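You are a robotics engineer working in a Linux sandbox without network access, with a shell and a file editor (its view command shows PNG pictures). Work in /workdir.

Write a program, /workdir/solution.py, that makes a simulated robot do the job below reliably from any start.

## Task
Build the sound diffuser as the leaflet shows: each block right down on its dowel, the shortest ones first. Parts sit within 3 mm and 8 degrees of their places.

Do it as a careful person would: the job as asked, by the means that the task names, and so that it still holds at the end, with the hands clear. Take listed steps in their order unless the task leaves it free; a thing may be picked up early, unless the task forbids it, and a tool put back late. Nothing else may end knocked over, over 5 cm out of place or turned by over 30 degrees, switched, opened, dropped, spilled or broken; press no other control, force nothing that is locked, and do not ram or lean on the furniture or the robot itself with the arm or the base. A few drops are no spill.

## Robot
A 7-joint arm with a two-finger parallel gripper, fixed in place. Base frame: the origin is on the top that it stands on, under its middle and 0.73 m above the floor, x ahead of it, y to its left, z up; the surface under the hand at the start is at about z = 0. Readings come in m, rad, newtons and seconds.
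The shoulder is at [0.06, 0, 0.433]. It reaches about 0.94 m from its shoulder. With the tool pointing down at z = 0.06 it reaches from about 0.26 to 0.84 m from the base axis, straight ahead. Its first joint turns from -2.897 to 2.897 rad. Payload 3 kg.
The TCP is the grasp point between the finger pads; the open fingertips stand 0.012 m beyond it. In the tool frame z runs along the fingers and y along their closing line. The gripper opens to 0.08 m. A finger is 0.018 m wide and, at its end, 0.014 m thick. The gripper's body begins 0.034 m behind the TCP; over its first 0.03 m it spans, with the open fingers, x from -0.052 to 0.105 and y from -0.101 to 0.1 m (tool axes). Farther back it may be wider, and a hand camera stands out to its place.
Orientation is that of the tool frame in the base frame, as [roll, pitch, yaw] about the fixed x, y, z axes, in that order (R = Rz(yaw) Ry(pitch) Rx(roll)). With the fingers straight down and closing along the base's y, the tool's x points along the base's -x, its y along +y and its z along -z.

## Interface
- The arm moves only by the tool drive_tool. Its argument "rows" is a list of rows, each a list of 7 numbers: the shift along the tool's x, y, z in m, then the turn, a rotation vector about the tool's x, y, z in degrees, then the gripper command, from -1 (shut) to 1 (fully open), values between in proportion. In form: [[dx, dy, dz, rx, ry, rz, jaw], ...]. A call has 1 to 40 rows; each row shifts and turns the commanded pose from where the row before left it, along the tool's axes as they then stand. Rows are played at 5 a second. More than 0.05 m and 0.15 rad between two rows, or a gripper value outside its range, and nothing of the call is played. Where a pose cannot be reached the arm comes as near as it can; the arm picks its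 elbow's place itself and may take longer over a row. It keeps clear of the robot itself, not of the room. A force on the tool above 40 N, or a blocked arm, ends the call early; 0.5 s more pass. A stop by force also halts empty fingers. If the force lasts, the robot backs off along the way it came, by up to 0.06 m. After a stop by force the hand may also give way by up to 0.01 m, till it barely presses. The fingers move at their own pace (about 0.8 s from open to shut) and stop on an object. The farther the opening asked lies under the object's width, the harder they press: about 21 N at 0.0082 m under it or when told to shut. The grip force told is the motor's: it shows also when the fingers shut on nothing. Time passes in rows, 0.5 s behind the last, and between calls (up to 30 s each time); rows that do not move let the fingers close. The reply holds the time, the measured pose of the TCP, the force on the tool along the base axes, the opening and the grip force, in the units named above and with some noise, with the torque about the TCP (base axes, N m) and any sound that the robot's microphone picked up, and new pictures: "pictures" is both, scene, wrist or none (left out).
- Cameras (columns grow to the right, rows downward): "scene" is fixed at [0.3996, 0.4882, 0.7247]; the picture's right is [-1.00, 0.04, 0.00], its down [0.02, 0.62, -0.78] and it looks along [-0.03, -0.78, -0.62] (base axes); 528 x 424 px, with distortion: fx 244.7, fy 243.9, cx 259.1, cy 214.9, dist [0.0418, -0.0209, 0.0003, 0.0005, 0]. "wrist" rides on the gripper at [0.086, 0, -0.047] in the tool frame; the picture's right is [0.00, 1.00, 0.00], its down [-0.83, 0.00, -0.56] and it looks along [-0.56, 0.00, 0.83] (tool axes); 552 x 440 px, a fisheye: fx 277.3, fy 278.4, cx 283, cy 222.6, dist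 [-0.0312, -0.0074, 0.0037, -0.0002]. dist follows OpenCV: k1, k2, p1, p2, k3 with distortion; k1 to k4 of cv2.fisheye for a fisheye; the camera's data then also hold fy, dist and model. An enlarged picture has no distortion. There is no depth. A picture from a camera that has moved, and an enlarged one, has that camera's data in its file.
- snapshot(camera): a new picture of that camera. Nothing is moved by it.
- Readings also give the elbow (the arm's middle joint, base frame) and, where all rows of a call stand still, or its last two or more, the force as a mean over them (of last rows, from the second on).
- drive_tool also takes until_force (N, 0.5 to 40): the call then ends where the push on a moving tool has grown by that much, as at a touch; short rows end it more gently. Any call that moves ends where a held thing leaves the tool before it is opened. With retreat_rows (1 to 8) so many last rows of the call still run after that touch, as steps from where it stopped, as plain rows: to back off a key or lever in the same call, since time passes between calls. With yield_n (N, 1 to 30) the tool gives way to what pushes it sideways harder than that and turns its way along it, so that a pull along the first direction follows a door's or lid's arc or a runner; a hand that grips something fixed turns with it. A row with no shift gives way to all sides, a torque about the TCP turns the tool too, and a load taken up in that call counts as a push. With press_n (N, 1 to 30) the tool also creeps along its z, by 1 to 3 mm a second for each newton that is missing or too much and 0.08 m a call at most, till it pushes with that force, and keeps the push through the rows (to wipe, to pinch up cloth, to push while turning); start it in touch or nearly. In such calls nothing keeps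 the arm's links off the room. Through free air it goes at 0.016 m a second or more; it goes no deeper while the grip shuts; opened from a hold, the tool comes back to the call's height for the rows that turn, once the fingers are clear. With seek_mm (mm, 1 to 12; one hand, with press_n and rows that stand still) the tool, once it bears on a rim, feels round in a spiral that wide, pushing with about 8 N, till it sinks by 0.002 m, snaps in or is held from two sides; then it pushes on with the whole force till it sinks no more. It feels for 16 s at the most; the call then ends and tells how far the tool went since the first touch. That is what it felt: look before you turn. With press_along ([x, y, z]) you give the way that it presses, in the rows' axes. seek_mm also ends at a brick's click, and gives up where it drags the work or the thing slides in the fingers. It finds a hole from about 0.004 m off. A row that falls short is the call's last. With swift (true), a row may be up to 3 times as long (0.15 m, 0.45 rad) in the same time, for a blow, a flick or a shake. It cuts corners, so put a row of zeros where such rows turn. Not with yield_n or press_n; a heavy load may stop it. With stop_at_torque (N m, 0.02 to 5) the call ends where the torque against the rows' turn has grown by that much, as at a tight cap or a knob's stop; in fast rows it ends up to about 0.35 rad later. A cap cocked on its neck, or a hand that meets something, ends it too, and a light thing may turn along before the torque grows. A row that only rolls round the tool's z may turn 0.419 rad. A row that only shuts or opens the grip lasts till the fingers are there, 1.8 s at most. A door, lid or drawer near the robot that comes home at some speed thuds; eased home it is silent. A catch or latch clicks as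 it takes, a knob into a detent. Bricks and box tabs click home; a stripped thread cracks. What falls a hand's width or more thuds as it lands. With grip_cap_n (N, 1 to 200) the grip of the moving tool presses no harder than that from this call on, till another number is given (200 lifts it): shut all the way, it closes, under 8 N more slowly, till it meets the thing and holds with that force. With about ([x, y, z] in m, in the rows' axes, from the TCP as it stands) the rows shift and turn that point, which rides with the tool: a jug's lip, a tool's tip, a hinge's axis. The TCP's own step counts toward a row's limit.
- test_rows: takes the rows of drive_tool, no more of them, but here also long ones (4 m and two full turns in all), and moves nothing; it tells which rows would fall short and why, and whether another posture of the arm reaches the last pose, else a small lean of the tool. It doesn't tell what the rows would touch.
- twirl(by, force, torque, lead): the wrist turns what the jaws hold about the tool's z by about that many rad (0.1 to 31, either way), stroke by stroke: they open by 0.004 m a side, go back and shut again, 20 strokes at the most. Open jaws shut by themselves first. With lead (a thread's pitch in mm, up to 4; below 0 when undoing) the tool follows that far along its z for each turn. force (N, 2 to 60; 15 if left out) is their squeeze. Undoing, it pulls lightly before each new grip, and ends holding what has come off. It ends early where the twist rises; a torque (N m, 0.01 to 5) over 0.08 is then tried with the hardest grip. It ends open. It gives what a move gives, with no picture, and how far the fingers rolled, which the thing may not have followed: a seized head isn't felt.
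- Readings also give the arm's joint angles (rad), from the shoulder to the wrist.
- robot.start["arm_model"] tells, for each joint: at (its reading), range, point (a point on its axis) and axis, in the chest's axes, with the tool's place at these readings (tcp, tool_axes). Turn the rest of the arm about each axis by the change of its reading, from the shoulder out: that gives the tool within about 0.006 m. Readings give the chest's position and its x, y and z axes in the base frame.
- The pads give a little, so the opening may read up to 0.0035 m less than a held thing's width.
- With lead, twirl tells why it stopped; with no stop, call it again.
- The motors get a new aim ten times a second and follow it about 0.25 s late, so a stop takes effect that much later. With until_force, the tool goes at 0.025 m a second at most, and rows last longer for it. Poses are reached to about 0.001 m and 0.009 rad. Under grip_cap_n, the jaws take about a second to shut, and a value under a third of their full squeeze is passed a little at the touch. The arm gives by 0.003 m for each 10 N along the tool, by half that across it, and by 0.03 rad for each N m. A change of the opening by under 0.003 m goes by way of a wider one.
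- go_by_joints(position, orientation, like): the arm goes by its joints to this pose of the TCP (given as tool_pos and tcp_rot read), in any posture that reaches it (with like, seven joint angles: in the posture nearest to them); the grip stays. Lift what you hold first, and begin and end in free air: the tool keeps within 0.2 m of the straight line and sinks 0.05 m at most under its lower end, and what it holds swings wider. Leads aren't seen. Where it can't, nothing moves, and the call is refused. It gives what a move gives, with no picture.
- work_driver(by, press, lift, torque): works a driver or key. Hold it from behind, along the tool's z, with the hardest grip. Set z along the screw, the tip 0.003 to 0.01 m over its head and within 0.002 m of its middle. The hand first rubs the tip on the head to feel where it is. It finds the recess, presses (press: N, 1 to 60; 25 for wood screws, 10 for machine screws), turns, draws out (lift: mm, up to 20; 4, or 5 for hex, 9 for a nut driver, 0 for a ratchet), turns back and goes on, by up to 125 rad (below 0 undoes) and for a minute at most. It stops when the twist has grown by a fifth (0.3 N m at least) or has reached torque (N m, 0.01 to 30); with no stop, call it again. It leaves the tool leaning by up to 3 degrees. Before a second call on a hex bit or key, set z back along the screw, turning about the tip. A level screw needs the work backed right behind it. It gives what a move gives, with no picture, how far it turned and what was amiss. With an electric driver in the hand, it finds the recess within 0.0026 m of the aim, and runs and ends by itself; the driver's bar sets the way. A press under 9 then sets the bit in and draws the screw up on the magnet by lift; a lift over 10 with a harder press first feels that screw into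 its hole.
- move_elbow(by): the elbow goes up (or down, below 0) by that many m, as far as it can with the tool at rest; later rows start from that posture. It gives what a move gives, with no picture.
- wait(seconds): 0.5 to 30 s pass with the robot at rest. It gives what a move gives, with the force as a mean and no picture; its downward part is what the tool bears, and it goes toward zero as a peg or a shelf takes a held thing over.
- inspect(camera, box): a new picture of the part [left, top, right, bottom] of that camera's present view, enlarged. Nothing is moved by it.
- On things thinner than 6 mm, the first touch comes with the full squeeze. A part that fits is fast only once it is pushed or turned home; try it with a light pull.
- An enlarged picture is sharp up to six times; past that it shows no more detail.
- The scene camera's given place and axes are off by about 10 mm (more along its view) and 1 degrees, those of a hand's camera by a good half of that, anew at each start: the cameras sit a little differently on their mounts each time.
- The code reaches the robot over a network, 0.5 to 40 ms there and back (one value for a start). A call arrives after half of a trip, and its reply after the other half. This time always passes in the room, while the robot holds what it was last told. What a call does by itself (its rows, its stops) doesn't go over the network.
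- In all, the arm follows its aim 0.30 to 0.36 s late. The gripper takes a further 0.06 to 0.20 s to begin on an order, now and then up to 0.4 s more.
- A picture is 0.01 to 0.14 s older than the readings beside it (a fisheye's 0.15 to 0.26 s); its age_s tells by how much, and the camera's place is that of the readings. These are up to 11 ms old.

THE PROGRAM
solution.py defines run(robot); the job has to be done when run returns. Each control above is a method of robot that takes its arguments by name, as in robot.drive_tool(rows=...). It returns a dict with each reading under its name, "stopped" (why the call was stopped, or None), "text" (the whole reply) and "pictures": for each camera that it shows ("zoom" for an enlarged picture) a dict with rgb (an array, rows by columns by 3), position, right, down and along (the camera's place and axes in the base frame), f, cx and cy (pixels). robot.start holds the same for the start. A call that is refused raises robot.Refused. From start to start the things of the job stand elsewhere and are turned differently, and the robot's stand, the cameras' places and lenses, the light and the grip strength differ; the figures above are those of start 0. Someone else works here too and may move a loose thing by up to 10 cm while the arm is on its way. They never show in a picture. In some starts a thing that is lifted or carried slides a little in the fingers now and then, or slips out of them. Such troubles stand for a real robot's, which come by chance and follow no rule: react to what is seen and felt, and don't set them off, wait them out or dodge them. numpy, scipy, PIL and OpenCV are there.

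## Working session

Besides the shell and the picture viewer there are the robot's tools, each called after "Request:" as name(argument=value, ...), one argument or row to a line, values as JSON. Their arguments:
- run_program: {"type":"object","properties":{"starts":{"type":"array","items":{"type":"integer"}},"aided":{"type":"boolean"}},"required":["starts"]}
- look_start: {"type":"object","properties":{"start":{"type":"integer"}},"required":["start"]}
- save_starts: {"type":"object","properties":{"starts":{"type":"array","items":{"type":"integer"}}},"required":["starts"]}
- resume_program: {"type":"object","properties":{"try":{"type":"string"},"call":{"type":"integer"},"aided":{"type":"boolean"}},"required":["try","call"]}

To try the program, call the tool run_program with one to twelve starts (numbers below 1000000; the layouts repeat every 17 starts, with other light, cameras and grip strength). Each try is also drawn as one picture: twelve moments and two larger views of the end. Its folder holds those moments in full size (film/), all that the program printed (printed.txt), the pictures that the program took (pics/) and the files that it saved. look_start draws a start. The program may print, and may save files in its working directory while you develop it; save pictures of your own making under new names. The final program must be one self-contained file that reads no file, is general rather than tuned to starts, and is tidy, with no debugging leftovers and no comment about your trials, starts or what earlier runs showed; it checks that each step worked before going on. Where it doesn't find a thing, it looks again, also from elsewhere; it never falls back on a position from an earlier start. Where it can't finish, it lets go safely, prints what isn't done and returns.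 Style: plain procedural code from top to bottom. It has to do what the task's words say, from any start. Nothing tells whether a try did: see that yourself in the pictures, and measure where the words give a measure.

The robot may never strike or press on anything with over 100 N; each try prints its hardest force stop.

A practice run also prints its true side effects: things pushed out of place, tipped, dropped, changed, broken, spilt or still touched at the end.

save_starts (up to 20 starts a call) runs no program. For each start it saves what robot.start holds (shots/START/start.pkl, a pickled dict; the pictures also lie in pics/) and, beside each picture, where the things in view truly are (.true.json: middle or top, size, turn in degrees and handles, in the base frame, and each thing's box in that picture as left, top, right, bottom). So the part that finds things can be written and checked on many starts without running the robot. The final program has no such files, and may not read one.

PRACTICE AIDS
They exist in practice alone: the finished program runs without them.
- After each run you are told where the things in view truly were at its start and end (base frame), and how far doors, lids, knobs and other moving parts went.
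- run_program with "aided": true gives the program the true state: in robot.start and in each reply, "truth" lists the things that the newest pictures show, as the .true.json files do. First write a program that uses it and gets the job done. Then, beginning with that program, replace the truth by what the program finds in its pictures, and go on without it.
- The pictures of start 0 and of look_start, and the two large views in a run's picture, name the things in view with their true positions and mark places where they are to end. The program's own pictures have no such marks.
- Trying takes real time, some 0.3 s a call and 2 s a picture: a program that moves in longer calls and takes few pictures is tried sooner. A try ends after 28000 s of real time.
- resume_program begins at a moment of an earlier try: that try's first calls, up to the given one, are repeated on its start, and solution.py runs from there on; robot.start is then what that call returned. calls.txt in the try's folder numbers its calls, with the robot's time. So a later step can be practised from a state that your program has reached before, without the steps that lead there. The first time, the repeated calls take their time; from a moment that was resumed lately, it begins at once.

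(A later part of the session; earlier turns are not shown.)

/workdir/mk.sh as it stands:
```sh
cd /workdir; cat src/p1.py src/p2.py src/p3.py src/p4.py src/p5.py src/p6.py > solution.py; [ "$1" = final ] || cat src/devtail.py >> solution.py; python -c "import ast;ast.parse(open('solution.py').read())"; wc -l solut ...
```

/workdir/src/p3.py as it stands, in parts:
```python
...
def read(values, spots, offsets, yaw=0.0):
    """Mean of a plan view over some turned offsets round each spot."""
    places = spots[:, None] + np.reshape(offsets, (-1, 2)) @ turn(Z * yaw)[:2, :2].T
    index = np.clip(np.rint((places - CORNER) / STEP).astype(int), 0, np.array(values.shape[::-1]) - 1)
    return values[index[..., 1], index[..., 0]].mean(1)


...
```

```bash
cd /workdir; cat src/p5.py; cat src/devtail.py
```

```text
# ---------------------------------------------------------------- choosing grips

# Starts for the search of a posture: plain, elbow swung to either side, and wrist turned to either side.
POSTURE_SHIFTS = np.array([[0, 0, 0, 0, 0, 0, 0]] + [
    np.multiply(shift, [sign, 1, sign, 1, sign, 1, sign]) for sign in (1, -1)
    for shift in ([-0.6, 0, 0.7, 0, 0, 0, 0], [0.6, 0.7, 0, 0.2, 1.2, 0, -0.5], [-1.0, 0.6, 1.2, 0.2, -1.2, 0, 1.0])])


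def strain_of(q):
    """How awkward rows of postures are: elbow or wrist turned out, joints near their ends, forearm close to the body."""
    slack = np.minimum(q - S["arm"]["range"][:, 0], S["arm"]["range"][:, 1] - q)
    cramped = (np.abs(q[:, 4] + 1.1) < 0.6) & (q[:, 3] > 2.75) & (np.abs(q[:, 2]) > 0.5)
    shunned = (from_refused(q) < 0.15).any(1)
    return np.abs(q[:, 2]) + np.abs(q[:, 4]) + 8 * (0.15 - slack).clip(0).sum(1) + 5 * cramped + 10 * shunned


def tracks(p, R, world):
    """For rows of tool paths, each a few poses: the best posture to begin each in, and its cost."""
    each = len(POSTURE_SHIFTS)
    seeds = (plain_posture(p[:, 0], R[:, 0])[:, None] + POSTURE_SHIFTS).reshape(-1, 7)
    p, R = np.repeat(p, each, 0), np.repeat(R, each, 0)
    first, good = inverse(p[:, 0], R[:, 0], seeds)
    q, cost = first.copy(), np.zeros(len(first))
    for index in range(p.shape[1]):
        rows = np.flatnonzero(good)
        if len(rows):
            after, reached = inverse(p[rows, index], R[rows, index], q[rows], 12)
            good[rows] = reached & (np.abs(after - q[rows]).max(1) < 0.6) & (arm_clearance(after, world) > 0.008)
            q[rows] = after
        cost = np.maximum(cost, strain_of(q))
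    cost = np.where(good, cost, np.inf).reshape(-1, each)
    return first.reshape(-1, each, 7)[np.arange(len(cost)), cost.argmin(1)], cost.min(1)


def strokes(p, R, back, world):
    """The same for straight paths to each tool pose from a given offset."""
    return tracks(p[:, None] + np.linspace(1, 0, 4)[:, None] * back[:, None], np.repeat(R[:, None], 4, 1), world)


def grips(block):
    """Ways to take a block from above: tool place, tool axes, the width held, and how awkward each is."""
    axes, half = block["R"].T, body_boxes(block["kind"])[0, 4]
    rising = np.abs(axes[:, 2]).argmax()
    up = axes[rising] * np.sign(axes[rising, 2])
    lines = [(axes[index], SIDE, 0) for index in (0, 1) if index != rising]
    if rising == 2:
        lines += [(unit(axes[0] + sign * axes[1]), SIDE * 2 ** 0.5, 3) for sign in (1, -1)]
    rows = []
    for line, width, awkward in lines:
        for closing in (line, -line):
            level = np.cross(closing, -up)
            shifts = [] if width > SIDE else [0.006] if rising == 2 else [0.011, half[2] / 2, half[2] - 0.012]
            for lean in np.radians([0, 10, -10, 20, -20, 30, -30, 35, -35, 45, -45, 55, 60]):
                R = np.column_stack([level, closing, -up]) @ turn(Y * lean)
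                tips = 0.012 * np.cos(lean) + 0.009 * abs(np.sin(lean))
                for deep in (0.019, 0.0125) if rising == 2 else (0.024, 0.017):
                    for shift in [0, *shifts, *np.negative(shifts)]:
                        p = block["p"] + up * (half[rising] - deep + tips) + level * shift
                        rows.append((p, R, width, awkward + 1.5 * lean ** 2 + 0.8 * (deep < 0.018) + 9 * abs(shift) ** 0.5))
    return [np.array(column) for column in zip(*rows)]


def rough_grips(block, count=4000):
    """Like grips, but with the hand turned and tipped at random, for a block that is hemmed in."""
    p, R, width, cost = grips(block)
    rows = S["random"].choice(np.flatnonzero(width == SIDE), count)
    p, R, cost = p[rows], R[rows], cost[rows]
    skew, tip = S["random"].uniform(-1, 1, (2, count, 1)) * [[[0.8]], [[0.55]]]
    R = turn(Z * skew) @ turn(unit(np.cross(R[:, :, 1], Z)) * tip) @ R
    width = np.where(np.abs(skew[:, 0]) < 0.4, 0.048, 0.062)
    return p + Z * 0.02 * np.abs(tip), R, width, cost + 2 * (skew ** 2 + 2 * tip ** 2)[:, 0]


def stroke_clearance(parts, p, R, world, way=Z, lengths=(0, 0.008, 0.02, 0.035, 0.05)):
    return np.min([clearance(parts, p + way * length, R, world, 0.012) for length in lengths], 0)


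def tool_for(in_hand, p, R):
    """The tool pose that brings a held thing to a given pose."""
    axes = R @ np.swapaxes(in_hand[1], -1, -2)
    return p - (axes @ in_hand[0][..., None])[..., 0], axes


def pose_in_hand(thing, p, R):
    back = np.swapaxes(R, -1, -2)
    return (back @ (thing["p"] - p)[..., None])[..., 0], back @ thing["R"]


def way_out(parts, p, R, world, way, least):
    """The shift along a way that takes a body from a pose into the open, and its least gap from some distance on."""
    lengths = np.arange(least, 0.135, 0.01)
    spaces = clearance(parts, p + np.outer(lengths, way), np.tile(R, (len(lengths), 1, 1)), world, 0.018)
    best = (spaces - lengths * 0.02).argmax()
    return way * lengths[best], spaces[:best + 1].min()


def plan_picks(block, goals, rough=False):
    """Feasible grips on a block after which it can be set down in one of the goal poses, each with its cost."""
    world = obstacles()
    p, R, width, cost = rough_grips(block) if rough else grips(block)
    way = -R[:, :, 2] if rough else np.tile(Z, (len(p), 1))
    opening, space = np.zeros(len(p)), np.full(len(p), -1.0)
    for held in np.unique(width):
        for gape in np.minimum(held + np.array([0.007, 0.012, 0.020]), 0.08):
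            rows = np.flatnonzero(width == held)
            rows = rows[clearance(hand_boxes(gape), p[rows], R[rows], world, 0.003) > 0.002]
            found = stroke_clearance(hand_boxes(gape), p[rows], R[rows], world, way[rows])
            better = found > space[rows]
            opening[rows[better]], space[rows[better]] = gape, found[better]
    cost += 500 * (0.007 - space).clip(0)
    rows = np.flatnonzero(space > 0.002)
    others, in_hand = obstacles(block), pose_in_hand(block, p[rows], R[rows])
    landing = np.full(len(rows), np.inf)
    for goal in goals:
        there, axes = tool_for(in_hand, *goal)
        tilt = np.arccos(np.clip(-axes[:, 2, 2], -1, 1))
        for held in np.unique(width[rows]):
            some = np.flatnonzero((width[rows] == held) & (tilt < 1.4) & (1.5 * tilt ** 2 < landing - 0.01))
            found = clearance(hand_boxes(held + 0.006), there[some], axes[some], others, 0.006)
            toll = np.where(found > 0.0015, 300 * (0.006 - found) + 1.5 * tilt[some] ** 2, np.inf)
            landing[some] = np.minimum(landing[some], toll)
    cost[rows] += landing
    rows = rows[np.isfinite(landing)]
    rows = rows[np.argsort(cost[rows])[:60]]
    if len(rows) == 0:
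        return []
    back = np.zeros((len(rows), 3))
    for index, row in enumerate(rows):
        load = placed(body_boxes(block["kind"]), *pose_in_hand(block, p[row], R[row]))
        back[index], least = way_out(np.concatenate([hand_boxes(opening[row]), load]), p[row], R[row], others, way[row], 0.05)
        scrape = stroke_clearance(load, p[[row]], R[[row]], others, way[row], (0.01, 0.02, 0.035))[0]
        cost[row] += np.inf if least < 0.001 or scrape < -0.004 else 0
    q, strain = strokes(p[rows], R[rows], back, world)
    return [{"block": block, "in hand": pose_in_hand(block, p[row], R[row]), "width": width[row], "opening": opening[row],
             "back": back[index], "q": q[index], "goals": goals, "rough": rough, "cost": cost[row] + strain[index]}
            for index, row in enumerate(rows) if np.isfinite(cost[row] + strain[index])]


def plan_landing(thing, in_hand, width, goals):
    """Of some poses for a thing held so, those it can be lowered into, best first: number, posture above it, cost."""
    world, now = obstacles(thing), np.array(S["reading"]["joint angles"])
    parts = np.concatenate([hand_boxes(width), placed(body_boxes(thing["kind"]), *in_hand)])
    p, R = tool_for(in_hand, *(np.array(column) for column in zip(*goals)))
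    space = clearance(hand_boxes(width + 0.005), p, R, world, 0.008)
    rows = np.flatnonzero(space > 0)
    if len(rows) == 0:
        return []
    back = np.array([way_out(parts, p[row], R[row], world, Z, 0.02)[0] for row in rows])
    q, cost = strokes(p[rows], R[rows], back, world)
    cost += 300 * (0.008 - space[rows]) + np.abs(q - now) @ JOINT_REACH
    return [(rows[index], q[index], cost[index]) for index in np.argsort(cost) if np.isfinite(cost[index])]


def best_pick(choices, rough=False, enough=0.5):
    """Of some blocks, each with its goal poses: the grip that is easiest to take and to set down, if there is one."""
    plans = [plan for block, goals in choices for plan in plan_picks(block, goals, rough)]
    for plan in plans:
        plan["cost"] += S["setbacks"] * S["random"].uniform(0, 0.8)
    best, least = None, np.inf
    for plan in sorted(plans, key=lambda plan: plan["cost"])[:40]:
        if plan["cost"] + enough < least:
            for _, _, cost in plan_landing(plan["block"], plan["in hand"], plan["width"], plan["goals"])[:1]:
                best, least = (plan, plan["cost"] + cost) if plan["cost"] + cost < least else (best, least)
    return best


def plan_view_pose(target, towards, distance, side, lowest):
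    """Postures, best first, with the camera on a given side of a point and looking at it."""
    random, count = S["random"], 240
    towards, now = unit(np.array(towards, float)), np.array(S["reading"]["joint angles"])
    back = unit(towards + random.normal(0, 1, (count, 3)) * np.linspace(0.02, 0.3, count)[:, None])
    across = unit(np.cross(random.normal(0, 1, (count, 3)), back))
    sight = np.stack([np.cross(across, -back), across, -back], -1)
    R = sight @ turn(np.outer(random.uniform(0.2, 0.65, count), Y))
    p = target + back * distance * random.uniform(0.95, 1.15, (count, 1)) - R @ CAMERA_IN_HAND
    q, reached = inverse(p, R, plain_posture(p, R), 25)
    cost = 6 * np.linalg.norm(back - towards, axis=1) + np.abs(q - now) @ JOINT_REACH + strain_of(q)
    world = obstacles(S["held"])
    cost += 3 * crosses(target, p + R @ CAMERA_IN_HAND, world[point_gaps(target, world) > 0.002]) - 2 * R[:, :, 0] @ side
    good = reached & (posture_clearance(q, world) > 0.02) & (p[:, 2] > lowest)
    return q[good][np.argsort(cost[good])]


# ---------------------------------------------------------------- choosing where to work

def desk_spots():
    p, R = S["jig"]
    return p + lattice(*(np.arange(low, high, 0.01) for low, high in S["desk"].T)) @ R[:, :2].T


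def elbow_room(spots, above, *skip):
    """Level distance from each spot to the nearest thing that stands higher than a given height."""
    world = obstacles(*skip)
    world = world[world[:, 0, 2] + (np.abs(world[:, 1:4, 2]) * world[:, 4]).sum(1) > above]
    return np.min([point_gaps(spots * [1, 1, 0] + Z * z, world).min(1) for z in (0.02, 0.085)], 0)


def building_site(plate):
    """A place on the desk with room for the plate and for the hand all round it, near the first blocks."""
    spots = desk_spots()
    spots = spots[(off_board(spots) > PLATE_SIDE / 2 + 0.014) & (from_desk_edge(spots) > PLATE_SIDE / 2 + 0.02)
                  & (elbow_room(spots, 0.015, plate) > PLATE_SIDE * 0.75)]
    if len(spots) == 0:
        raise Trouble("there is no free place to build on")
    first = min(loose_blocks(), key=lambda block: HEIGHT[block["kind"]])
    cost = (0.5 * np.linalg.norm(spots - first["p"], axis=1) + 3 * (0.17 - from_desk_edge(spots)).clip(0)
            + 5 * (0.21 - elbow_room(spots, 0.05, plate)).clip(0) + 3 * (np.abs(distance_out(spots) - 0.43) - 0.08).clip(0))
    return spots[cost.argmin()] + Z * PLATE_THICK


def parking_spots(block):
    """The best few places, on the desk or the board, where a block can be set down and taken again from any side."""
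    spots, size = desk_spots(), np.linalg.norm(body_boxes(block["kind"])[0, 4, 1:]) + 0.004
    spots[:, 2] = np.where(off_board(spots) < 0, BOARD[2], 0)
    beside_plate = np.abs((spots - S["plate"]["p"]) @ S["plate"]["R"][:, :2]).max(1) - PLATE_SIDE / 2
    spots = spots[(np.abs(off_board(spots)) > size) & (from_desk_edge(spots) > size + 0.03)
                  & (beside_plate > size + 0.02) & (elbow_room(spots, 0.015, block) > size + 0.02)]
    cost = (0.5 * np.linalg.norm(spots - block["p"], axis=1) + 3 * (0.12 - from_desk_edge(spots)).clip(0)
            + 8 * (0.13 - elbow_room(spots, 0.025, block)).clip(0) + 3 * (np.abs(distance_out(spots) - 0.43) - 0.1).clip(0))
    return [spot for spot, _, _ in peaks(spots, [0], np.exp(-cost)[None], 4, 0.06)]


def standing_poses(block, spot):
    return [(spot + Z * HEIGHT[block["kind"]] / 2, turn(Z * angle) @ S["jig"][1]) for angle in np.arange(12) * np.pi / 6]


def unchanged_poses(block, spot):
    """Poses at a spot in which a block is tilted as it is now."""
    height = np.abs(block["R"][2]) @ body_boxes(block["kind"])[0, 4]
    return [(spot + Z * height, turn(Z * angle) @ block["R"]) for angle in np.arange(12) * np.pi / 6]


def lying_poses(block, spot):
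    """The ways to lay a block at a spot from which it can be stood up there with one more grip."""
    p, R = block["p"], block["R"]
    found = []
    for _, spin in standing_poses(block, spot):
        block.update(p=spot + Z * SIDE / 2, R=spin @ turn(Y * np.pi / 2))
        if best_pick([(block, standing_poses(block, spot))], enough=100):
            found += [(block["p"], block["R"] @ turn(Z * quarter * np.pi / 2)) for quarter in range(4)]
    block.update(p=p, R=R)
    return found


def plan_plate_exit(plate):
    """A grip on two dowels, and a way out for the plate: up over the stops, aside from under the stand, up again.

    Returns the posture to begin in and the tool's poses from above the dowels on."""
    world, everything = obstacles(plate), obstacles()
    low, high = np.r_[plate["p"][:2], STOP_TOP + 0.007 + PLATE_THICK], STAND[0, 0, 2] + 0.035 + PLATE_THICK
    low[2] = max(low[2], plate["p"][2] + 0.007)
    slab = body_boxes("plate")
    slab[0, [0, 4], 2] += DOWEL_HEIGHT / 2
    moves = np.array([(*shift, spin) for shift in lattice(*[np.arange(-0.09, 0.091, 0.005)] * 2)
                      for spin in np.radians(np.arange(-45, 46, 7.5))])
    stages = [(0, low[2]), (0.34, low[2]), (0.67, low[2]), (1, low[2]), *((1, z) for z in np.linspace(low[2], high, 5)[1:])]
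    level = turn(Z * heading(plate["R"]))

    def poses(moves, share, z):
        return np.insert(low[:2] + moves[:, :2] * share, 2, z, 1), turn(np.outer(moves[:, 2] * share, Z)) @ level

    space = np.full(len(moves), 0.015)
    tall = world[world[:, 0, 2] > STOP_TOP]
    for stage in stages[:0:-1]:
        space = np.minimum(space, clearance(slab, *poses(moves, *stage), tall, 0.015))
        moves, space = moves[space > 0.002], space[space > 0.002]
        if len(moves) == 0:
            raise Trouble("the plate has no way out")
    cost = -400 * space + 5 * np.linalg.norm(moves[:, :2], axis=1) + 0.3 * np.abs(moves[:, 2])
    order = np.argsort(cost)[:24]
    path = [poses(moves[order], *stage) for stage in stages]
    options = []
    for diagonal in np.radians([45, 135, 225, 315]):
        for lean in np.radians([0, 10, -10, 20, -20, 28]):
            R = plate["R"] @ leaning(diagonal, lean, 0)
            p = plate["p"] + plate["R"][:, 2] * (0.012 * np.cos(lean) + 0.009 * abs(np.sin(lean)) + 0.002)
            if stroke_clearance(hand_boxes(0.078), p[None], R[None], world)[0] > 0.005:
                tool = [tool_for(pose_in_hand(plate, p, R), *pose) for pose in path]
                least = np.min([clearance(hand_boxes(0.065), *pose, world, 0.012) for pose in tool], 0)
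                for row in np.flatnonzero(least > 0.005):
                    options.append(([p + Z * 0.07, p, *(pose[0][row] for pose in tool)], [R, R, *(pose[1][row] for pose in tool)],
                                    cost[order[row]] - 300 * least[row] + 2 * lean ** 2))
    if not options:
        raise Trouble("the plate's dowels cannot be gripped")
    p, R, cost = (np.array(column) for column in zip(*options))
    q, strain = tracks(p, R, everything)
    best = (cost + strain).argmin()
    if not np.isfinite(strain[best]):
        raise Trouble("the plate is out of reach")
    return q[best], list(zip(p[best], R[best]))


# ---- development logging
import pickle as _pk, time as _tm, copy as _cp, traceback as _tb
np.set_printoptions(precision=2,suppress=True,linewidth=220)
_L=[]; _last={}
import json as _js, builtins as _bi
_cfg=_js.load(open('/workdir/cfg.json')); _out=open('dev.txt','w')
def print(*a): _bi.print(*a,file=_out,flush=True)
class _Stop(Exception): pass
def _yaw(R): return np.degrees(np.arctan2(R[1,0],R[0,0]))
def _err(t):
    name='plate' if t['kind']=='plate' else t['kind']
    c=[x for x in _last.get('truth') or [] if name in x['name']]
    if not c: return ''
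    x=min(c,key=lambda x:np.linalg.norm(np.array(x['centre'])-t['p']))
    d=(t['p']-np.array(x['centre']))*1000
    return 'err %s yaw %.1f tilt %s/%.1f'%(np.round(d,1),(_yaw(t['R'])-x.get('yaw',0)+45)%90-45,x.get('tilt'),np.degrees(np.arccos(min(1,abs(t['R'][2,2])))))
class _Robot:
    def __init__(s,r): s.r=r; s.start=r.start; s.Refused=r.Refused; s.n=0; s.pic=0
    def __getattr__(s,name):
        def f(**k):
            s.n+=1
            if S['reading']['t']>_cfg['cap'] or S['setbacks']>_cfg['setbacks']: raise _Stop()
            try: o=getattr(s.r,name)(**k)
            except s.r.Refused as e: print('#%d REFUSED'%s.n,name,e,np.array(S['reading']['joint angles']),np.array(k.get('like',[]))); raise
            if name=='snapshot':
                _last['truth']=o.get('truth'); s.pic+=1
                if len(_L)<135: _L.append(dict(n=s.n,pic={k:(cv2.imencode('.png',v)[1] if k=='rgb' else v) for k,v in o['pictures']['wrist'].items()},reading={k:v for k,v in S['reading'].items() if k!='pictures'},truth=o.get('truth'),S=_cp.deepcopy({k:v for k,v in S.items() if k not in('robot','reading')})))
            else:
                ex=[(k,o[k]) for k in o if k not in ('stopped','text','t','tool_pos','tcp_rot','force','mean force','ft_torque','gripper_width','finger_force','joint angles','elbow',"joints allow a turn about the tool's z of",'chest position','chest axes','pictures','truth','stops so far','taken')]
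                if o['stopped'] or ex: print('  #%d %s z=%.4f w=%.4f F=%s: %s %s'%(s.n,name,o['tool_pos'][2],o['gripper_width'],o['force'],(o['stopped'] or '').replace('the force on the tool changed by as much as was asked; the commanded pose now lies on the row\'s line, as far along as the tool got','touch')[:150],[e for e in ex if not e[0].startswith('stopped')] or ''))
                if 'seek_mm' in k: print('  #%d SEEK z=%.4f'%(s.n,o['tool_pos'][2]),o['force'],'t=%.1f'%(o['t']-S['reading']['t']),'moved',(np.array(o['tool_pos'])-S['reading']['tool_pos'])*1000)
                if name=='go_by_joints':
                    dq=np.abs(np.array(o['joint angles'])-k['like']).max()
                    if dq>0.4: print('  #%d posture off by %.2f'%(s.n,dq),np.array(k['like']),np.array(o['joint angles']))
            return o
        return f
def _wrap(name,before=None,after=None):
    g=globals()[name]
    def f(*a,**k):
        if before: before(*a,**k)
        r=g(*a,**k)
        if after: after(r,*a,**k)
        return r
    globals()[name]=f
def _t(): return '#%d t=%.0f'%(S['robot'].n,S['reading']['t'])
def _pick(pl):
    p,R=tool_for(pl['in hand'],pl['block']['p'],pl['block']['R'])
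    print(_t(),'PICK','ROUGH'*pl['rough'],pl['block']['kind'],np.round(pl['block']['p'],3).tolist(),'head %.0f lean %.0f w %.0f/%.0f rise %.2f cost %.1f'%(np.degrees(np.arctan2(R[0,1],-R[1,1])),np.degrees(np.arcsin(R[2,0])),pl['width']*1e3,pl['opening']*1e3,np.linalg.norm(pl['back']),pl['cost']),np.round(pl['q'],1))
_wrap('pick',_pick,lambda r,pl:print('  in hand',pl['block']['in hand'][0]*1000,'w %.4f'%S['reading']['gripper_width']))
_wrap('forget',lambda b:print('  forget',b['kind'],b['p'].round(3).tolist()))
_wrap('find_hole',None,lambda r,v,b:print('  hole',{k:np.round(np.float64(x),2).tolist() for k,x in r.items()},'up %.2f'%b['R'][2,2]))
_wrap('take_stock',lambda v,p:_last.update(old=[id(t) for t in S['things']]),lambda r,v,p:print(_t(),'STOCK',len(S['things'])-2,[(t['kind'],t['p'].round(3).tolist(),'up %.2f agrees %.2f'%(t['R'][2,2],t['agrees']),_err(t)) for t in S['things'] if id(t) not in _last['old']]))
_wrap('take_hold',lambda t,*w:print('  before grip',_err(t),'agrees %.2f'%t.get('agrees',0)))
_wrap('fit_held',None,lambda r,*a:print('  held',S['held']['in hand'][0]*1000,'agrees %.2f'%S['held']['agrees'],_err(S['held'])))
_wrap('fit_plate',None,lambda r,*a:print('  plate',S['plate']['p'][:2]*1000,'%.2f agrees %.2f of %d'%(_yaw(S['plate']['R']),S['plate']['agrees'],S['plate']['seen']),_err(S['plate'])))
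_wrap('seat',lambda c:print(_t(),'SEAT',c))
_wrap('set_down',lambda *a:print(_t(),'SET DOWN',np.round(a[0][0][0],3).tolist()))
_wrap('let_go',lambda *a:print('  let go',_t(),'bottom %.1f'%(1000*(S['held']['p'][2]-HEIGHT.get(S['held']['kind'],2*PLATE_THICK)/2))))
_wrap('first_survey',None,lambda r:print(_t(),'SURVEY',len(S['things'])-2,'blocks; mount',S['mount'][:3]*1000,np.degrees(S['mount'][3:]),'min agrees %.2f'%min(t['agrees'] for t in S['things'])))
_wrap('calibrate_at_plate',None,lambda r:print(_t(),'mount',S['mount'][:3]*1000,np.degrees(S['mount'][3:])))
_wrap('route',None,lambda r,*a,**k:(r is None or len(r)>7) and print('  route',r and len(r)))
_lower=lower_into_place
def lower_into_place(p,R,entry):
    e=_rnd.normal(0,1,3)*[1,1,0]; e=unit(e)*_cfg['aim']
    r=_lower(p+e,R,entry); print('  lowered',r,'above %.1f entry %.0f'%(1000*(tool_pose()[0][2]-p[2]),entry*1000),'off',(tool_pose()[0]-p)[:2]*1000); return r
_swing=swing
def swing(q):
    h=S['held']
    if h and h.get('lot') is not h['in hand'][1] and h['kind'] in _cfg['drop'] and 'fell' not in h:
        h['lot']=h['in hand'][1]
        if _rnd.uniform()<_cfg['drop'][h['kind']] and _last.get('drops',0)<_cfg['drops']: h['when']=_rnd.uniform(0,0.6) 
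    if h and 'when' in h:
        now=np.array(S['reading']['joint angles']); span=np.abs(q-now)@JOINT_REACH
        if h['when']<span or np.linalg.norm((forward(q[None])[0][0]-S['plate']['p'])[:2])<0.09 and h['kind']!='plate':
            way=now+(q-now)*min(h.pop('when')/span,1) ; h['fell']=1; _last['drops']=_last.get('drops',0)+1
            a=now+(way-now)*0.6; _swing(a)
            p,R,_,_=forward(way[None]); here,axes=tool_pose(); step=np.clip((p[0]-here)@axes/5,-.025,.025)
            S['robot'].drive_tool(rows=[[*step.tolist(),0,0,0,1.0]]*4+[[0,0,0,0,0,0,1.0]]*2)
            print(_t(),'STAGED DROP',h['kind'],h['p'].round(3).tolist())
            act('drive_tool',rows=[[0,0,0,0,0,0,-1.0]]*6)
        else: h['when']-=span
    _swing(q)
_run=run
def run(robot):
    global _rnd; _rnd=np.random.default_rng(int(abs(sum(robot.start['joint angles']))*1e4)+_cfg.get('seed',0))
    try: _run(_Robot(robot))
    except _Stop: print('CAPPED')
    except Exception: print(_tb.format_exc()[-900:])
    finally: _pk.dump(_L,open('log.pkl','wb')); print('END',_t()); _bi.print('END',_t(),'built',len(S['built']),'cpu %.0f'%_tm.process_time())
```

```bash
cd /workdir; cat src/p4.py
```

```text
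# ---------------------------------------------------------------- the arm's kinematics and its clearance

def learn_arm(start):
    model, chest = start["arm_model"], np.array(start["chest position"])
    S["arm"] = {"at": np.array(model["at"]), "range": np.array(model["range"]),
                "points": np.array(model["point"]) + chest, "axes": unit(np.array(model["axis"])),
                "p": np.array(model["tcp"]) + chest, "R": Rotation.from_matrix(model["tool_axes"]).as_matrix().T}
    S["pivot"] = S["arm"]["points"][0] * [1, 1, 0]


def forward(q):
    """For rows of joint angles: the tool's place and axes, and each joint's point and axis."""
    arm = S["arm"]
    R, shift, points, axes = np.tile(np.eye(3), (len(q), 1, 1)), np.zeros((len(q), 3)), [], []
    for point, axis, angle in zip(arm["points"], arm["axes"], (q - arm["at"]).T[..., None, None]):
        points.append(R @ point + shift)
        axes.append(R @ axis)
        cross = np.cross(np.eye(3), axis)
        R = R @ (np.eye(3) + np.sin(angle) * cross + (1 - np.cos(angle)) * (cross @ cross))
        shift = points[-1] - R @ point
    return R @ arm["p"] + shift, R @ arm["R"], np.stack(points, 1), np.stack(axes, 1)


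def inverse(p, R, seeds, rounds=40):
    """Joint angles near the seeds for rows of tool poses, kept off the joints' ends, and which rows were reached."""
    low, high = S["arm"]["range"].T + [[0.03], [-0.03]]
    q, reached = np.clip(seeds, low, high), np.zeros(len(seeds), bool)
    for _ in range(rounds):
        rest = np.flatnonzero(~reached)
        if len(rest) == 0:
            break
        place, axes, points, spins = forward(q[rest])
        miss = np.hstack([p[rest] - place, 0.3 * turn_between(axes, R[rest])])
        reached[rest] = np.linalg.norm(miss, axis=1) < 2e-4
        slopes = np.concatenate([np.cross(spins, place[:, None] - points), 0.3 * spins], 2)
        for _ in range(2):
            step = (slopes @ np.linalg.solve(slopes.swapaxes(1, 2) @ slopes + 2e-4 * np.eye(6), miss[..., None]))[..., 0]
            slopes[((q[rest] <= low) & (step < 0)) | ((q[rest] >= high) & (step > 0))] = 0
        q[rest] = np.clip(q[rest] + step / np.maximum(np.abs(step).max(1, keepdims=True) / 0.4, 1), low, high)
    return q, reached


def bearing(p):
    return np.arctan2(p[..., 1], p[..., 0] - S["pivot"][0])


def distance_out(p):
    return np.linalg.norm((p - S["pivot"])[..., :2], axis=-1)


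def plain_posture(p, R):
    """Rough joint angles for rows of tool poses, with the elbow up and the whole arm in one upright plane."""
    q = np.tile([0, -0.1, 0, 2.7, 0, 0.6, 0], (len(p), 1))
    q[:, 0] = bearing(p)
    middle = S["arm"]["range"][6].mean()
    q[:, 6] = (q[:, 0] - np.arctan2(-R[:, 0, 1], R[:, 1, 1]) - middle + np.pi) % (2 * np.pi) - np.pi + middle
    return q


def gaps(first, second):
    """For pairs of boxes, the widest gap along any axis that could part them; below zero where they overlap."""
    a, b = first[:, 4], second[:, 4]
    apart = np.einsum("nij,nj->ni", first[:, 1:4], second[:, 0] - first[:, 0])
    cosine = first[:, 1:4] @ second[:, 1:4].swapaxes(1, 2)
    size = np.abs(cosine)
    by_first = np.abs(apart) - a - np.einsum("nij,nj->ni", size, b)
    by_second = np.abs(np.einsum("nij,ni->nj", cosine, apart)) - b - np.einsum("nij,ni->nj", size, a)
    i, k = [1, 2, 0], [2, 0, 1]
    by_edges = (np.abs(apart[:, k, None] * cosine[:, i] - apart[:, i, None] * cosine[:, k])
                - a[:, i, None] * size[:, k] - a[:, k, None] * size[:, i]
                - b[:, None, i] * size[:, :, k] - b[:, None, k] * size[:, :, i]) / np.sqrt(np.maximum(1 - size ** 2, 1e-3))
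    return np.maximum(np.maximum(by_first, by_second).max(1), np.where(size < 0.9995, by_edges, -1).max((1, 2)))


def point_gaps(points, boxes):
    """Distance from each point to each box."""
    local = points @ boxes[:, 1:4].reshape(-1, 3).T - np.einsum("bij,bj->bi", boxes[:, 1:4], boxes[:, 0]).ravel()
    beyond = np.maximum(np.abs(local) - boxes[:, 4].ravel(), 0).reshape(*points.shape[:-1], len(boxes), 3)
    return np.sqrt(np.einsum("...i,...i", beyond, beyond))


def clearance(parts, p, R, obstacles, enough=0.03):
    """For rows of poses of a body made of boxes, its least gap to the obstacles."""
    moving = placed(parts, p, R)
    pose, part, other = np.nonzero(
        point_gaps(moving[:, :, 0], obstacles) < (np.linalg.norm(parts[:, 4], axis=1) + enough)[:, None])
    least = np.full(len(p), enough)
    np.minimum.at(least, pose, gaps(moving[pose, part], obstacles[other]))
    return least


def arm_clearance(q, obstacles):
    """For rows of joint angles, the least gap of the elbow, forearm and wrist, taken as balls."""
    _, _, points, axes = forward(q)
    elbow, wrist, flange, side = points[:, 3], points[:, 4], points[:, 6], axes[:, 5]
    balls = [elbow + (wrist - elbow) * share for share in (0, 0.3, 0.55, 0.8, 1)] + [flange]
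    balls += [wrist + (elbow - wrist) * share + side * 0.075 * sign for share in (0, 0.2) for sign in (1, -1)]
    spaces = point_gaps(np.stack(balls, 1), obstacles) - 0.06
    own = (obstacles[:, None, 0] == STAND[1:, 0]).all(-1).any(-1)
    return np.minimum(spaces[:, :, ~own].min((1, 2)), spaces[:, 3:6, own].min((1, 2), initial=1))


def room():
    """The robot's stand, the desk, the jig, and walls for whatever stands behind the desk and at its ends."""
    inner, outer = PLATE_SIDE / 2 + 0.001, PLATE_SIDE / 2 + 0.012
    stops = [box(np.multiply(signs, low), np.multiply(signs, [outer, outer, STOP_TOP]))
             for signs in ([1, 1, 1], [1, -1, 1], [-1, 1, 1], [-1, -1, 1])
             for low in ([inner, 0.05, 0], [0.05, inner, 0])]
    (left, _), (right, back) = S["desk"]
    walls = [box([-2, back, 0], [2, 2, 2]), box([-2, -2, 0], [left, 2, 2]), box([right, -2, 0], [2, 2, 2])]
    level = [box([-2, -2, -0.2], [2, 2, 0]), box(BOARD * [-0.5, -0.5, 0], BOARD * [0.5, 0.5, 1])]
    return np.concatenate([STAND, placed([*level, *stops, *walls], *S["jig"])])


def from_desk_edge(spots):
    p, R = S["jig"]
    local = (spots[..., :2] - p[:2]) @ R[:2, :2]
    return np.minimum(local - S["desk"][0], S["desk"][1] - local).min(-1)


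def bulk(thing):
    """A thing as an obstacle: the plate with its dowels, the leaflet with the prop behind it."""
    parts = body_boxes(thing["kind"])
    if thing["kind"] == "plate":
        reach = np.array([DOWEL_WIDTH / 2, DOWEL_WIDTH / 2, 0])
        parts = [*parts, *(box(cell_place(cell) - reach, cell_place(cell) + reach + Z * DOWEL_HEIGHT)
                           for cell in S["pattern"] if cell not in S["built"])]
    if thing["kind"] == "leaflet":
        parts = grown(parts, [0, 0, 0.06])
        parts[:, 0, 2] -= 0.06
    return placed(parts, thing["p"], thing["R"])


def obstacles(*skip):
    """Everything to keep clear of, which includes the ground round a place where things are in doubt."""
    parts = [room(), *(bulk(thing) for thing in S["things"] if not any(thing is other for other in skip))]
    if S["doubt"] is not None:
        parts.append(placed(box([-0.19, -0.19, 0], [0.19, 0.19, 0.125])[None], S["doubt"] * [1, 1, 0], S["jig"][1]))
    return np.concatenate(parts)


def load_boxes():
    """The hand and what it holds, in the tool frame."""
    parts = hand_boxes(S["reading"]["gripper_width"])
    held = S["held"]
    return np.concatenate([parts, placed(body_boxes(held["kind"]), *held["in hand"])]) if held else parts


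# ---------------------------------------------------------------- routes through free air

JOINT_REACH = np.array([0.35, 0.35, 0.25, 0.35, 0.15, 0.2, 0.1])


def leaning(bearings, leans, spins):
    """Tool axes that point down and lean back towards the robot; with no spin, the camera is on the robot's side."""
    angles = np.stack(np.broadcast_arrays(bearings, np.pi + leans, spins), -1)
    return Rotation.from_euler("ZYZ", angles).as_matrix()


def around(bearings, radii, heights):
    return S["pivot"] + np.stack(np.broadcast_arrays(radii * np.cos(bearings), radii * np.sin(bearings), heights), -1)


def posture_clearance(q, world):
    """Least gap of arm, hand and load; none where the plate would be carried aslant."""
    p, R, _, _ = forward(q)
    least = np.minimum(clearance(load_boxes(), p, R, world), arm_clearance(q, world))
    if S["held"] and S["held"]["kind"] == "plate":
        least[(R @ S["held"]["in hand"][1])[:, 2, 2] < np.cos(0.12)] = -1
    return least


def from_refused(q):
    """How far each of some postures is from each that the robot has refused, whichever way the arm faces."""
    return np.abs(q[:, None, 1:] - S["refused"][:, 1:]).max(-1)


def stepping_stones(ends, count, world, margin):
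    """Random free postures, spread evenly over the ground between two given ones: plain, or part way to either end."""
    random = S["random"].uniform
    p, R, _, _ = forward(ends)
    which = np.arange(count) % 2
    turns = random(bearing(p).min() - 0.25, bearing(p).max() + 0.25, count)
    places = around(turns, random(0.19, distance_out(p).max() + 0.06, count),
                    p[:, 2].min() + random(0, 1, count) ** 1.5 * (max(p[:, 2].max(), 0.28) + 0.05 - p[:, 2].min()))
    spins = random(ends[:, 6].min() - 0.8, ends[:, 6].max() + 0.8, count)
    axes = leaning(turns, random(0, 0.55, count), spins)
    level = random(0, 1, count) < (1 if S["held"] and S["held"]["kind"] == "plate" else 0.3)
    axes[level] = (turn(np.outer(turns - bearing(p)[which] - spins + ends[which, 6], Z)) @ R[which])[level]
    near = np.arange(count) % 9 == 0
    places[near] = (p[which] + random([-0.05, -0.05, 0], [0.05, 0.05, 0.12], (count, 3)))[near]
    axes[near] = (turn(random(-1, 1, (count, 3)) * [0.15, 0.15, 0.6]) @ R[which])[near]
    free = clearance(load_boxes(), places, axes, world, margin) >= margin
    seeds = plain_posture(places, axes)
    seeds[near] += ((ends[which] - seeds) * random(0.3, 1, (count, 1)))[near]
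    q, reached = inverse(places[free], axes[free], seeds[free], 15)
    good = reached & (np.abs(q - seeds[free])[:, [2, 4]].sum(1) < 0.8)
    q, sectors = q[good], np.where(near, which - 99, turns // 0.15)[free][good]
    q = np.concatenate([ends, *(q[sectors == sector][:count // 150] for sector in np.unique(sectors))])
    return q[(posture_clearance(q, world) > margin) | (np.arange(len(q)) < 2)]


def route(start, goal, margin=0.012):
    """Postures that lead from one to the other in straight joint moves, clear of everything and low with a load."""
    world = obstacles(S["held"])
    nodes = np.array([start, goal])
    room_at = posture_clearance(nodes, world)
    berth = np.minimum(0.9 * from_refused(nodes).min(0), 0.2)

    def is_free(a, b, wanted=margin):
        count = 3 + int(np.abs(nodes[a] - nodes[b]) @ JOINT_REACH / 0.012)
        need = min(wanted, room_at[a] - 0.002, room_at[b] - 0.002)
        line = np.linspace(nodes[a], nodes[b], count)
        sag = forward(line)[0][:, 2]
        if sag.min() < min(sag[0], sag[-1]) - 0.04 or (from_refused(line) < berth).any():
            return False
        return all(posture_clearance(part, world).min() >= need for part in (line[1::3], line))

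    if is_free(0, 1) and not (S["held"] and np.abs(start - goal) @ JOINT_REACH > 0.4):
        return [goal]
    for count in (4500 if S["held"] else 2000, 6000, 12000):
        nodes = stepping_stones(nodes[:2], count, world, margin)
        room_at = posture_clearance(nodes, world)
        length = cdist(nodes * JOINT_REACH, nodes * JOINT_REACH)
        toll = 1 + 0.004 / room_at.clip(0.005)
        if S["held"]:
            p = forward(nodes)[0]
            toll += 6 * (p[:, 2] - p[:2, 2].min()).clip(0) + 20 * (0.12 - from_desk_edge(p)).clip(0)
        cost = (length + 3 * length ** 2 + 0.02) * (toll + toll[:, None])
        near = length <= np.sort(length)[:, min(40, len(nodes) - 1), None]
        near[:2] = length[:2] <= np.sort(length[:2])[:, min(120, len(nodes) - 1), None]
        cost[~(near | near.T)] = 0
        tried = set()
        for _ in range(250):
            before = dijkstra(csr_matrix(cost), indices=1, return_predecessors=True)[1]
            path = [0]
            while before[path[-1]] >= 0:
                path.append(before[path[-1]])
            if len(path) == 1:
                break
            for a, b in zip(path, path[1:]):
                if (a, b) not in tried and not is_free(a, b):
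                    cost[a, b] = cost[b, a] = 0
                tried.add((a, b))
            if all(cost[a, b] for a, b in zip(path, path[1:])):
                kept = [0]
                for here, after in zip(path[1:], path[2:]):
                    if not is_free(kept[-1], after, 1.5 * margin):
                        kept.append(here)
                return [*nodes[kept[1:]], goal]
    return None
```

```bash
cd /workdir; sh mk.sh; cat ed1.py; cat dev.py
```

```text
2033 solution.py
import re
def sub(f,a,b,n=1):
    s=open(f).read()
    assert s.count(a)>=1,(f,a)
    assert n==0 or s.count(a)==n,(f,a,s.count(a))
    open(f,'w').write(s.replace(a,b))
def cut(f,name,new):
    s=open(f).read()
    m=re.search(r'^def %s\(.*?(?=\n\n\n|\Z)'%name,s,re.S|re.M)
    assert m,name
    open(f,'w').write(s[:m.start()]+new.strip('\n')+('\n' if m.end()==len(s) else '')+s[m.end():])
import pickle,sys,time
src=''.join(open(f'/workdir/src/{n}.py').read() for n in PARTS)
exec(compile(src,'sol','exec'))
np.set_printoptions(precision=2,suppress=True,linewidth=200)
U_=np.array([1,1,0])/2**.5;N_=np.array([1,-1,0])/2**.5
def save(n,im): cv2.imwrite(n,np.ascontiguousarray(np.clip(im,0,255).astype(np.uint8)[...,::-1]) if im.ndim==3 else np.clip(im,0,255).astype(np.uint8))
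def grid(ims,n):
    ims=list(ims)
    while len(ims)%n: ims.append(ims[0]*0)
    return np.vstack([np.hstack(ims[i:i+n]) for i in range(0,len(ims),n)])
STARTS=(1,2,3,4,7,8,10,13,15,22,23,26)
def survey_data(s):
    d=pickle.load(open(f'/workdir/runs/010_start{s}/survey.pkl','rb'))
    views=[make_view(x['pictures']['wrist'],x) for x in d[1:10]]
    tr={}
    for x in d:
        for t in x['truth']: tr[(t['name'],tuple(t['centre']))]=t
    return views,list(tr.values())
def from_truth(tr):
    out=[]
    for t in tr:
        if 'block' in t['name']: out.append(dict(kind=t['name'].split()[0],p=np.array([*t['centre'][:2],t['foot_top_z'][0]+t['size'][2]/2]),R=turn(Z*np.radians(t['yaw']))))
    return out
def draw(view,things,k=2):
    im=cv2.resize(np.clip(view['rgb'],0,255).astype(np.uint8),None,fx=k,fy=k,interpolation=cv2.INTER_CUBIC)
    for t in things:
        f=match_edges(view,t,things,2)
        if len(f)==0: continue
        for uv,m,w in zip(project(view,f[:,:3]),f[:,6],f[:,7]):
            cv2.circle(im,tuple(np.round(((uv+.5)*k-.5)*8).astype(int)),8,(0,255,0) if abs(m)<.8 and w>.1 else (255,0,255),-1,cv2.LINE_AA,3)
    return im
def yaw(R): return np.degrees(np.arctan2(R[1,0],R[0,0]))
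import copy
def load_log(run):
    L=pickle.load(open(f'/workdir/runs/{run}/log.pkl','rb'))
    return {l['n']:l for l in L}
def at(l):
    S.clear(); S.update(copy.deepcopy(l['S'])); S['reading']=l['reading']; S.setdefault('refused',np.zeros((0,7)))
    return view_of(l)
def view_of(l):
    pic=dict(l['pic']); pic['rgb']=cv2.imdecode(pic['rgb'],1)
    return make_view(pic,l['reading'])
def topmap(extra=(),k=700):
    im=np.full((int(1.5*k),int(1.3*k),3),255,np.uint8)
    f=lambda p:np.int32((np.stack([p[...,0]+0.45,0.75-p[...,1]],-1))*k)
    for s in desk_spots(): cv2.circle(im,tuple(f(s)),1,(150,220,150),-1)
    C=np.stack(np.meshgrid(*[[-1,1]]*3),-1).reshape(-1,3)
    for b in [*obstacles(),*extra]:
        if b[4].max()<1: cv2.polylines(im,[cv2.convexHull(f(b[0]+(C*b[4])@b[1:4]))],True,(0,0,0),1)
    return im,f
```

```bash
cd /workdir; python - <<'E'
s=open('src/devtail.py').read()
a=s.index('_swing=swing'); b=s.index('_run=run')
open('src/devtail.py','w').write(s[:a]+s[b:])
open('cfg.json','w').write('{"cap":2200,"setbacks":7,"aim":0.0}')
E
sh mk.sh
```

```text
2016 solution.py
```

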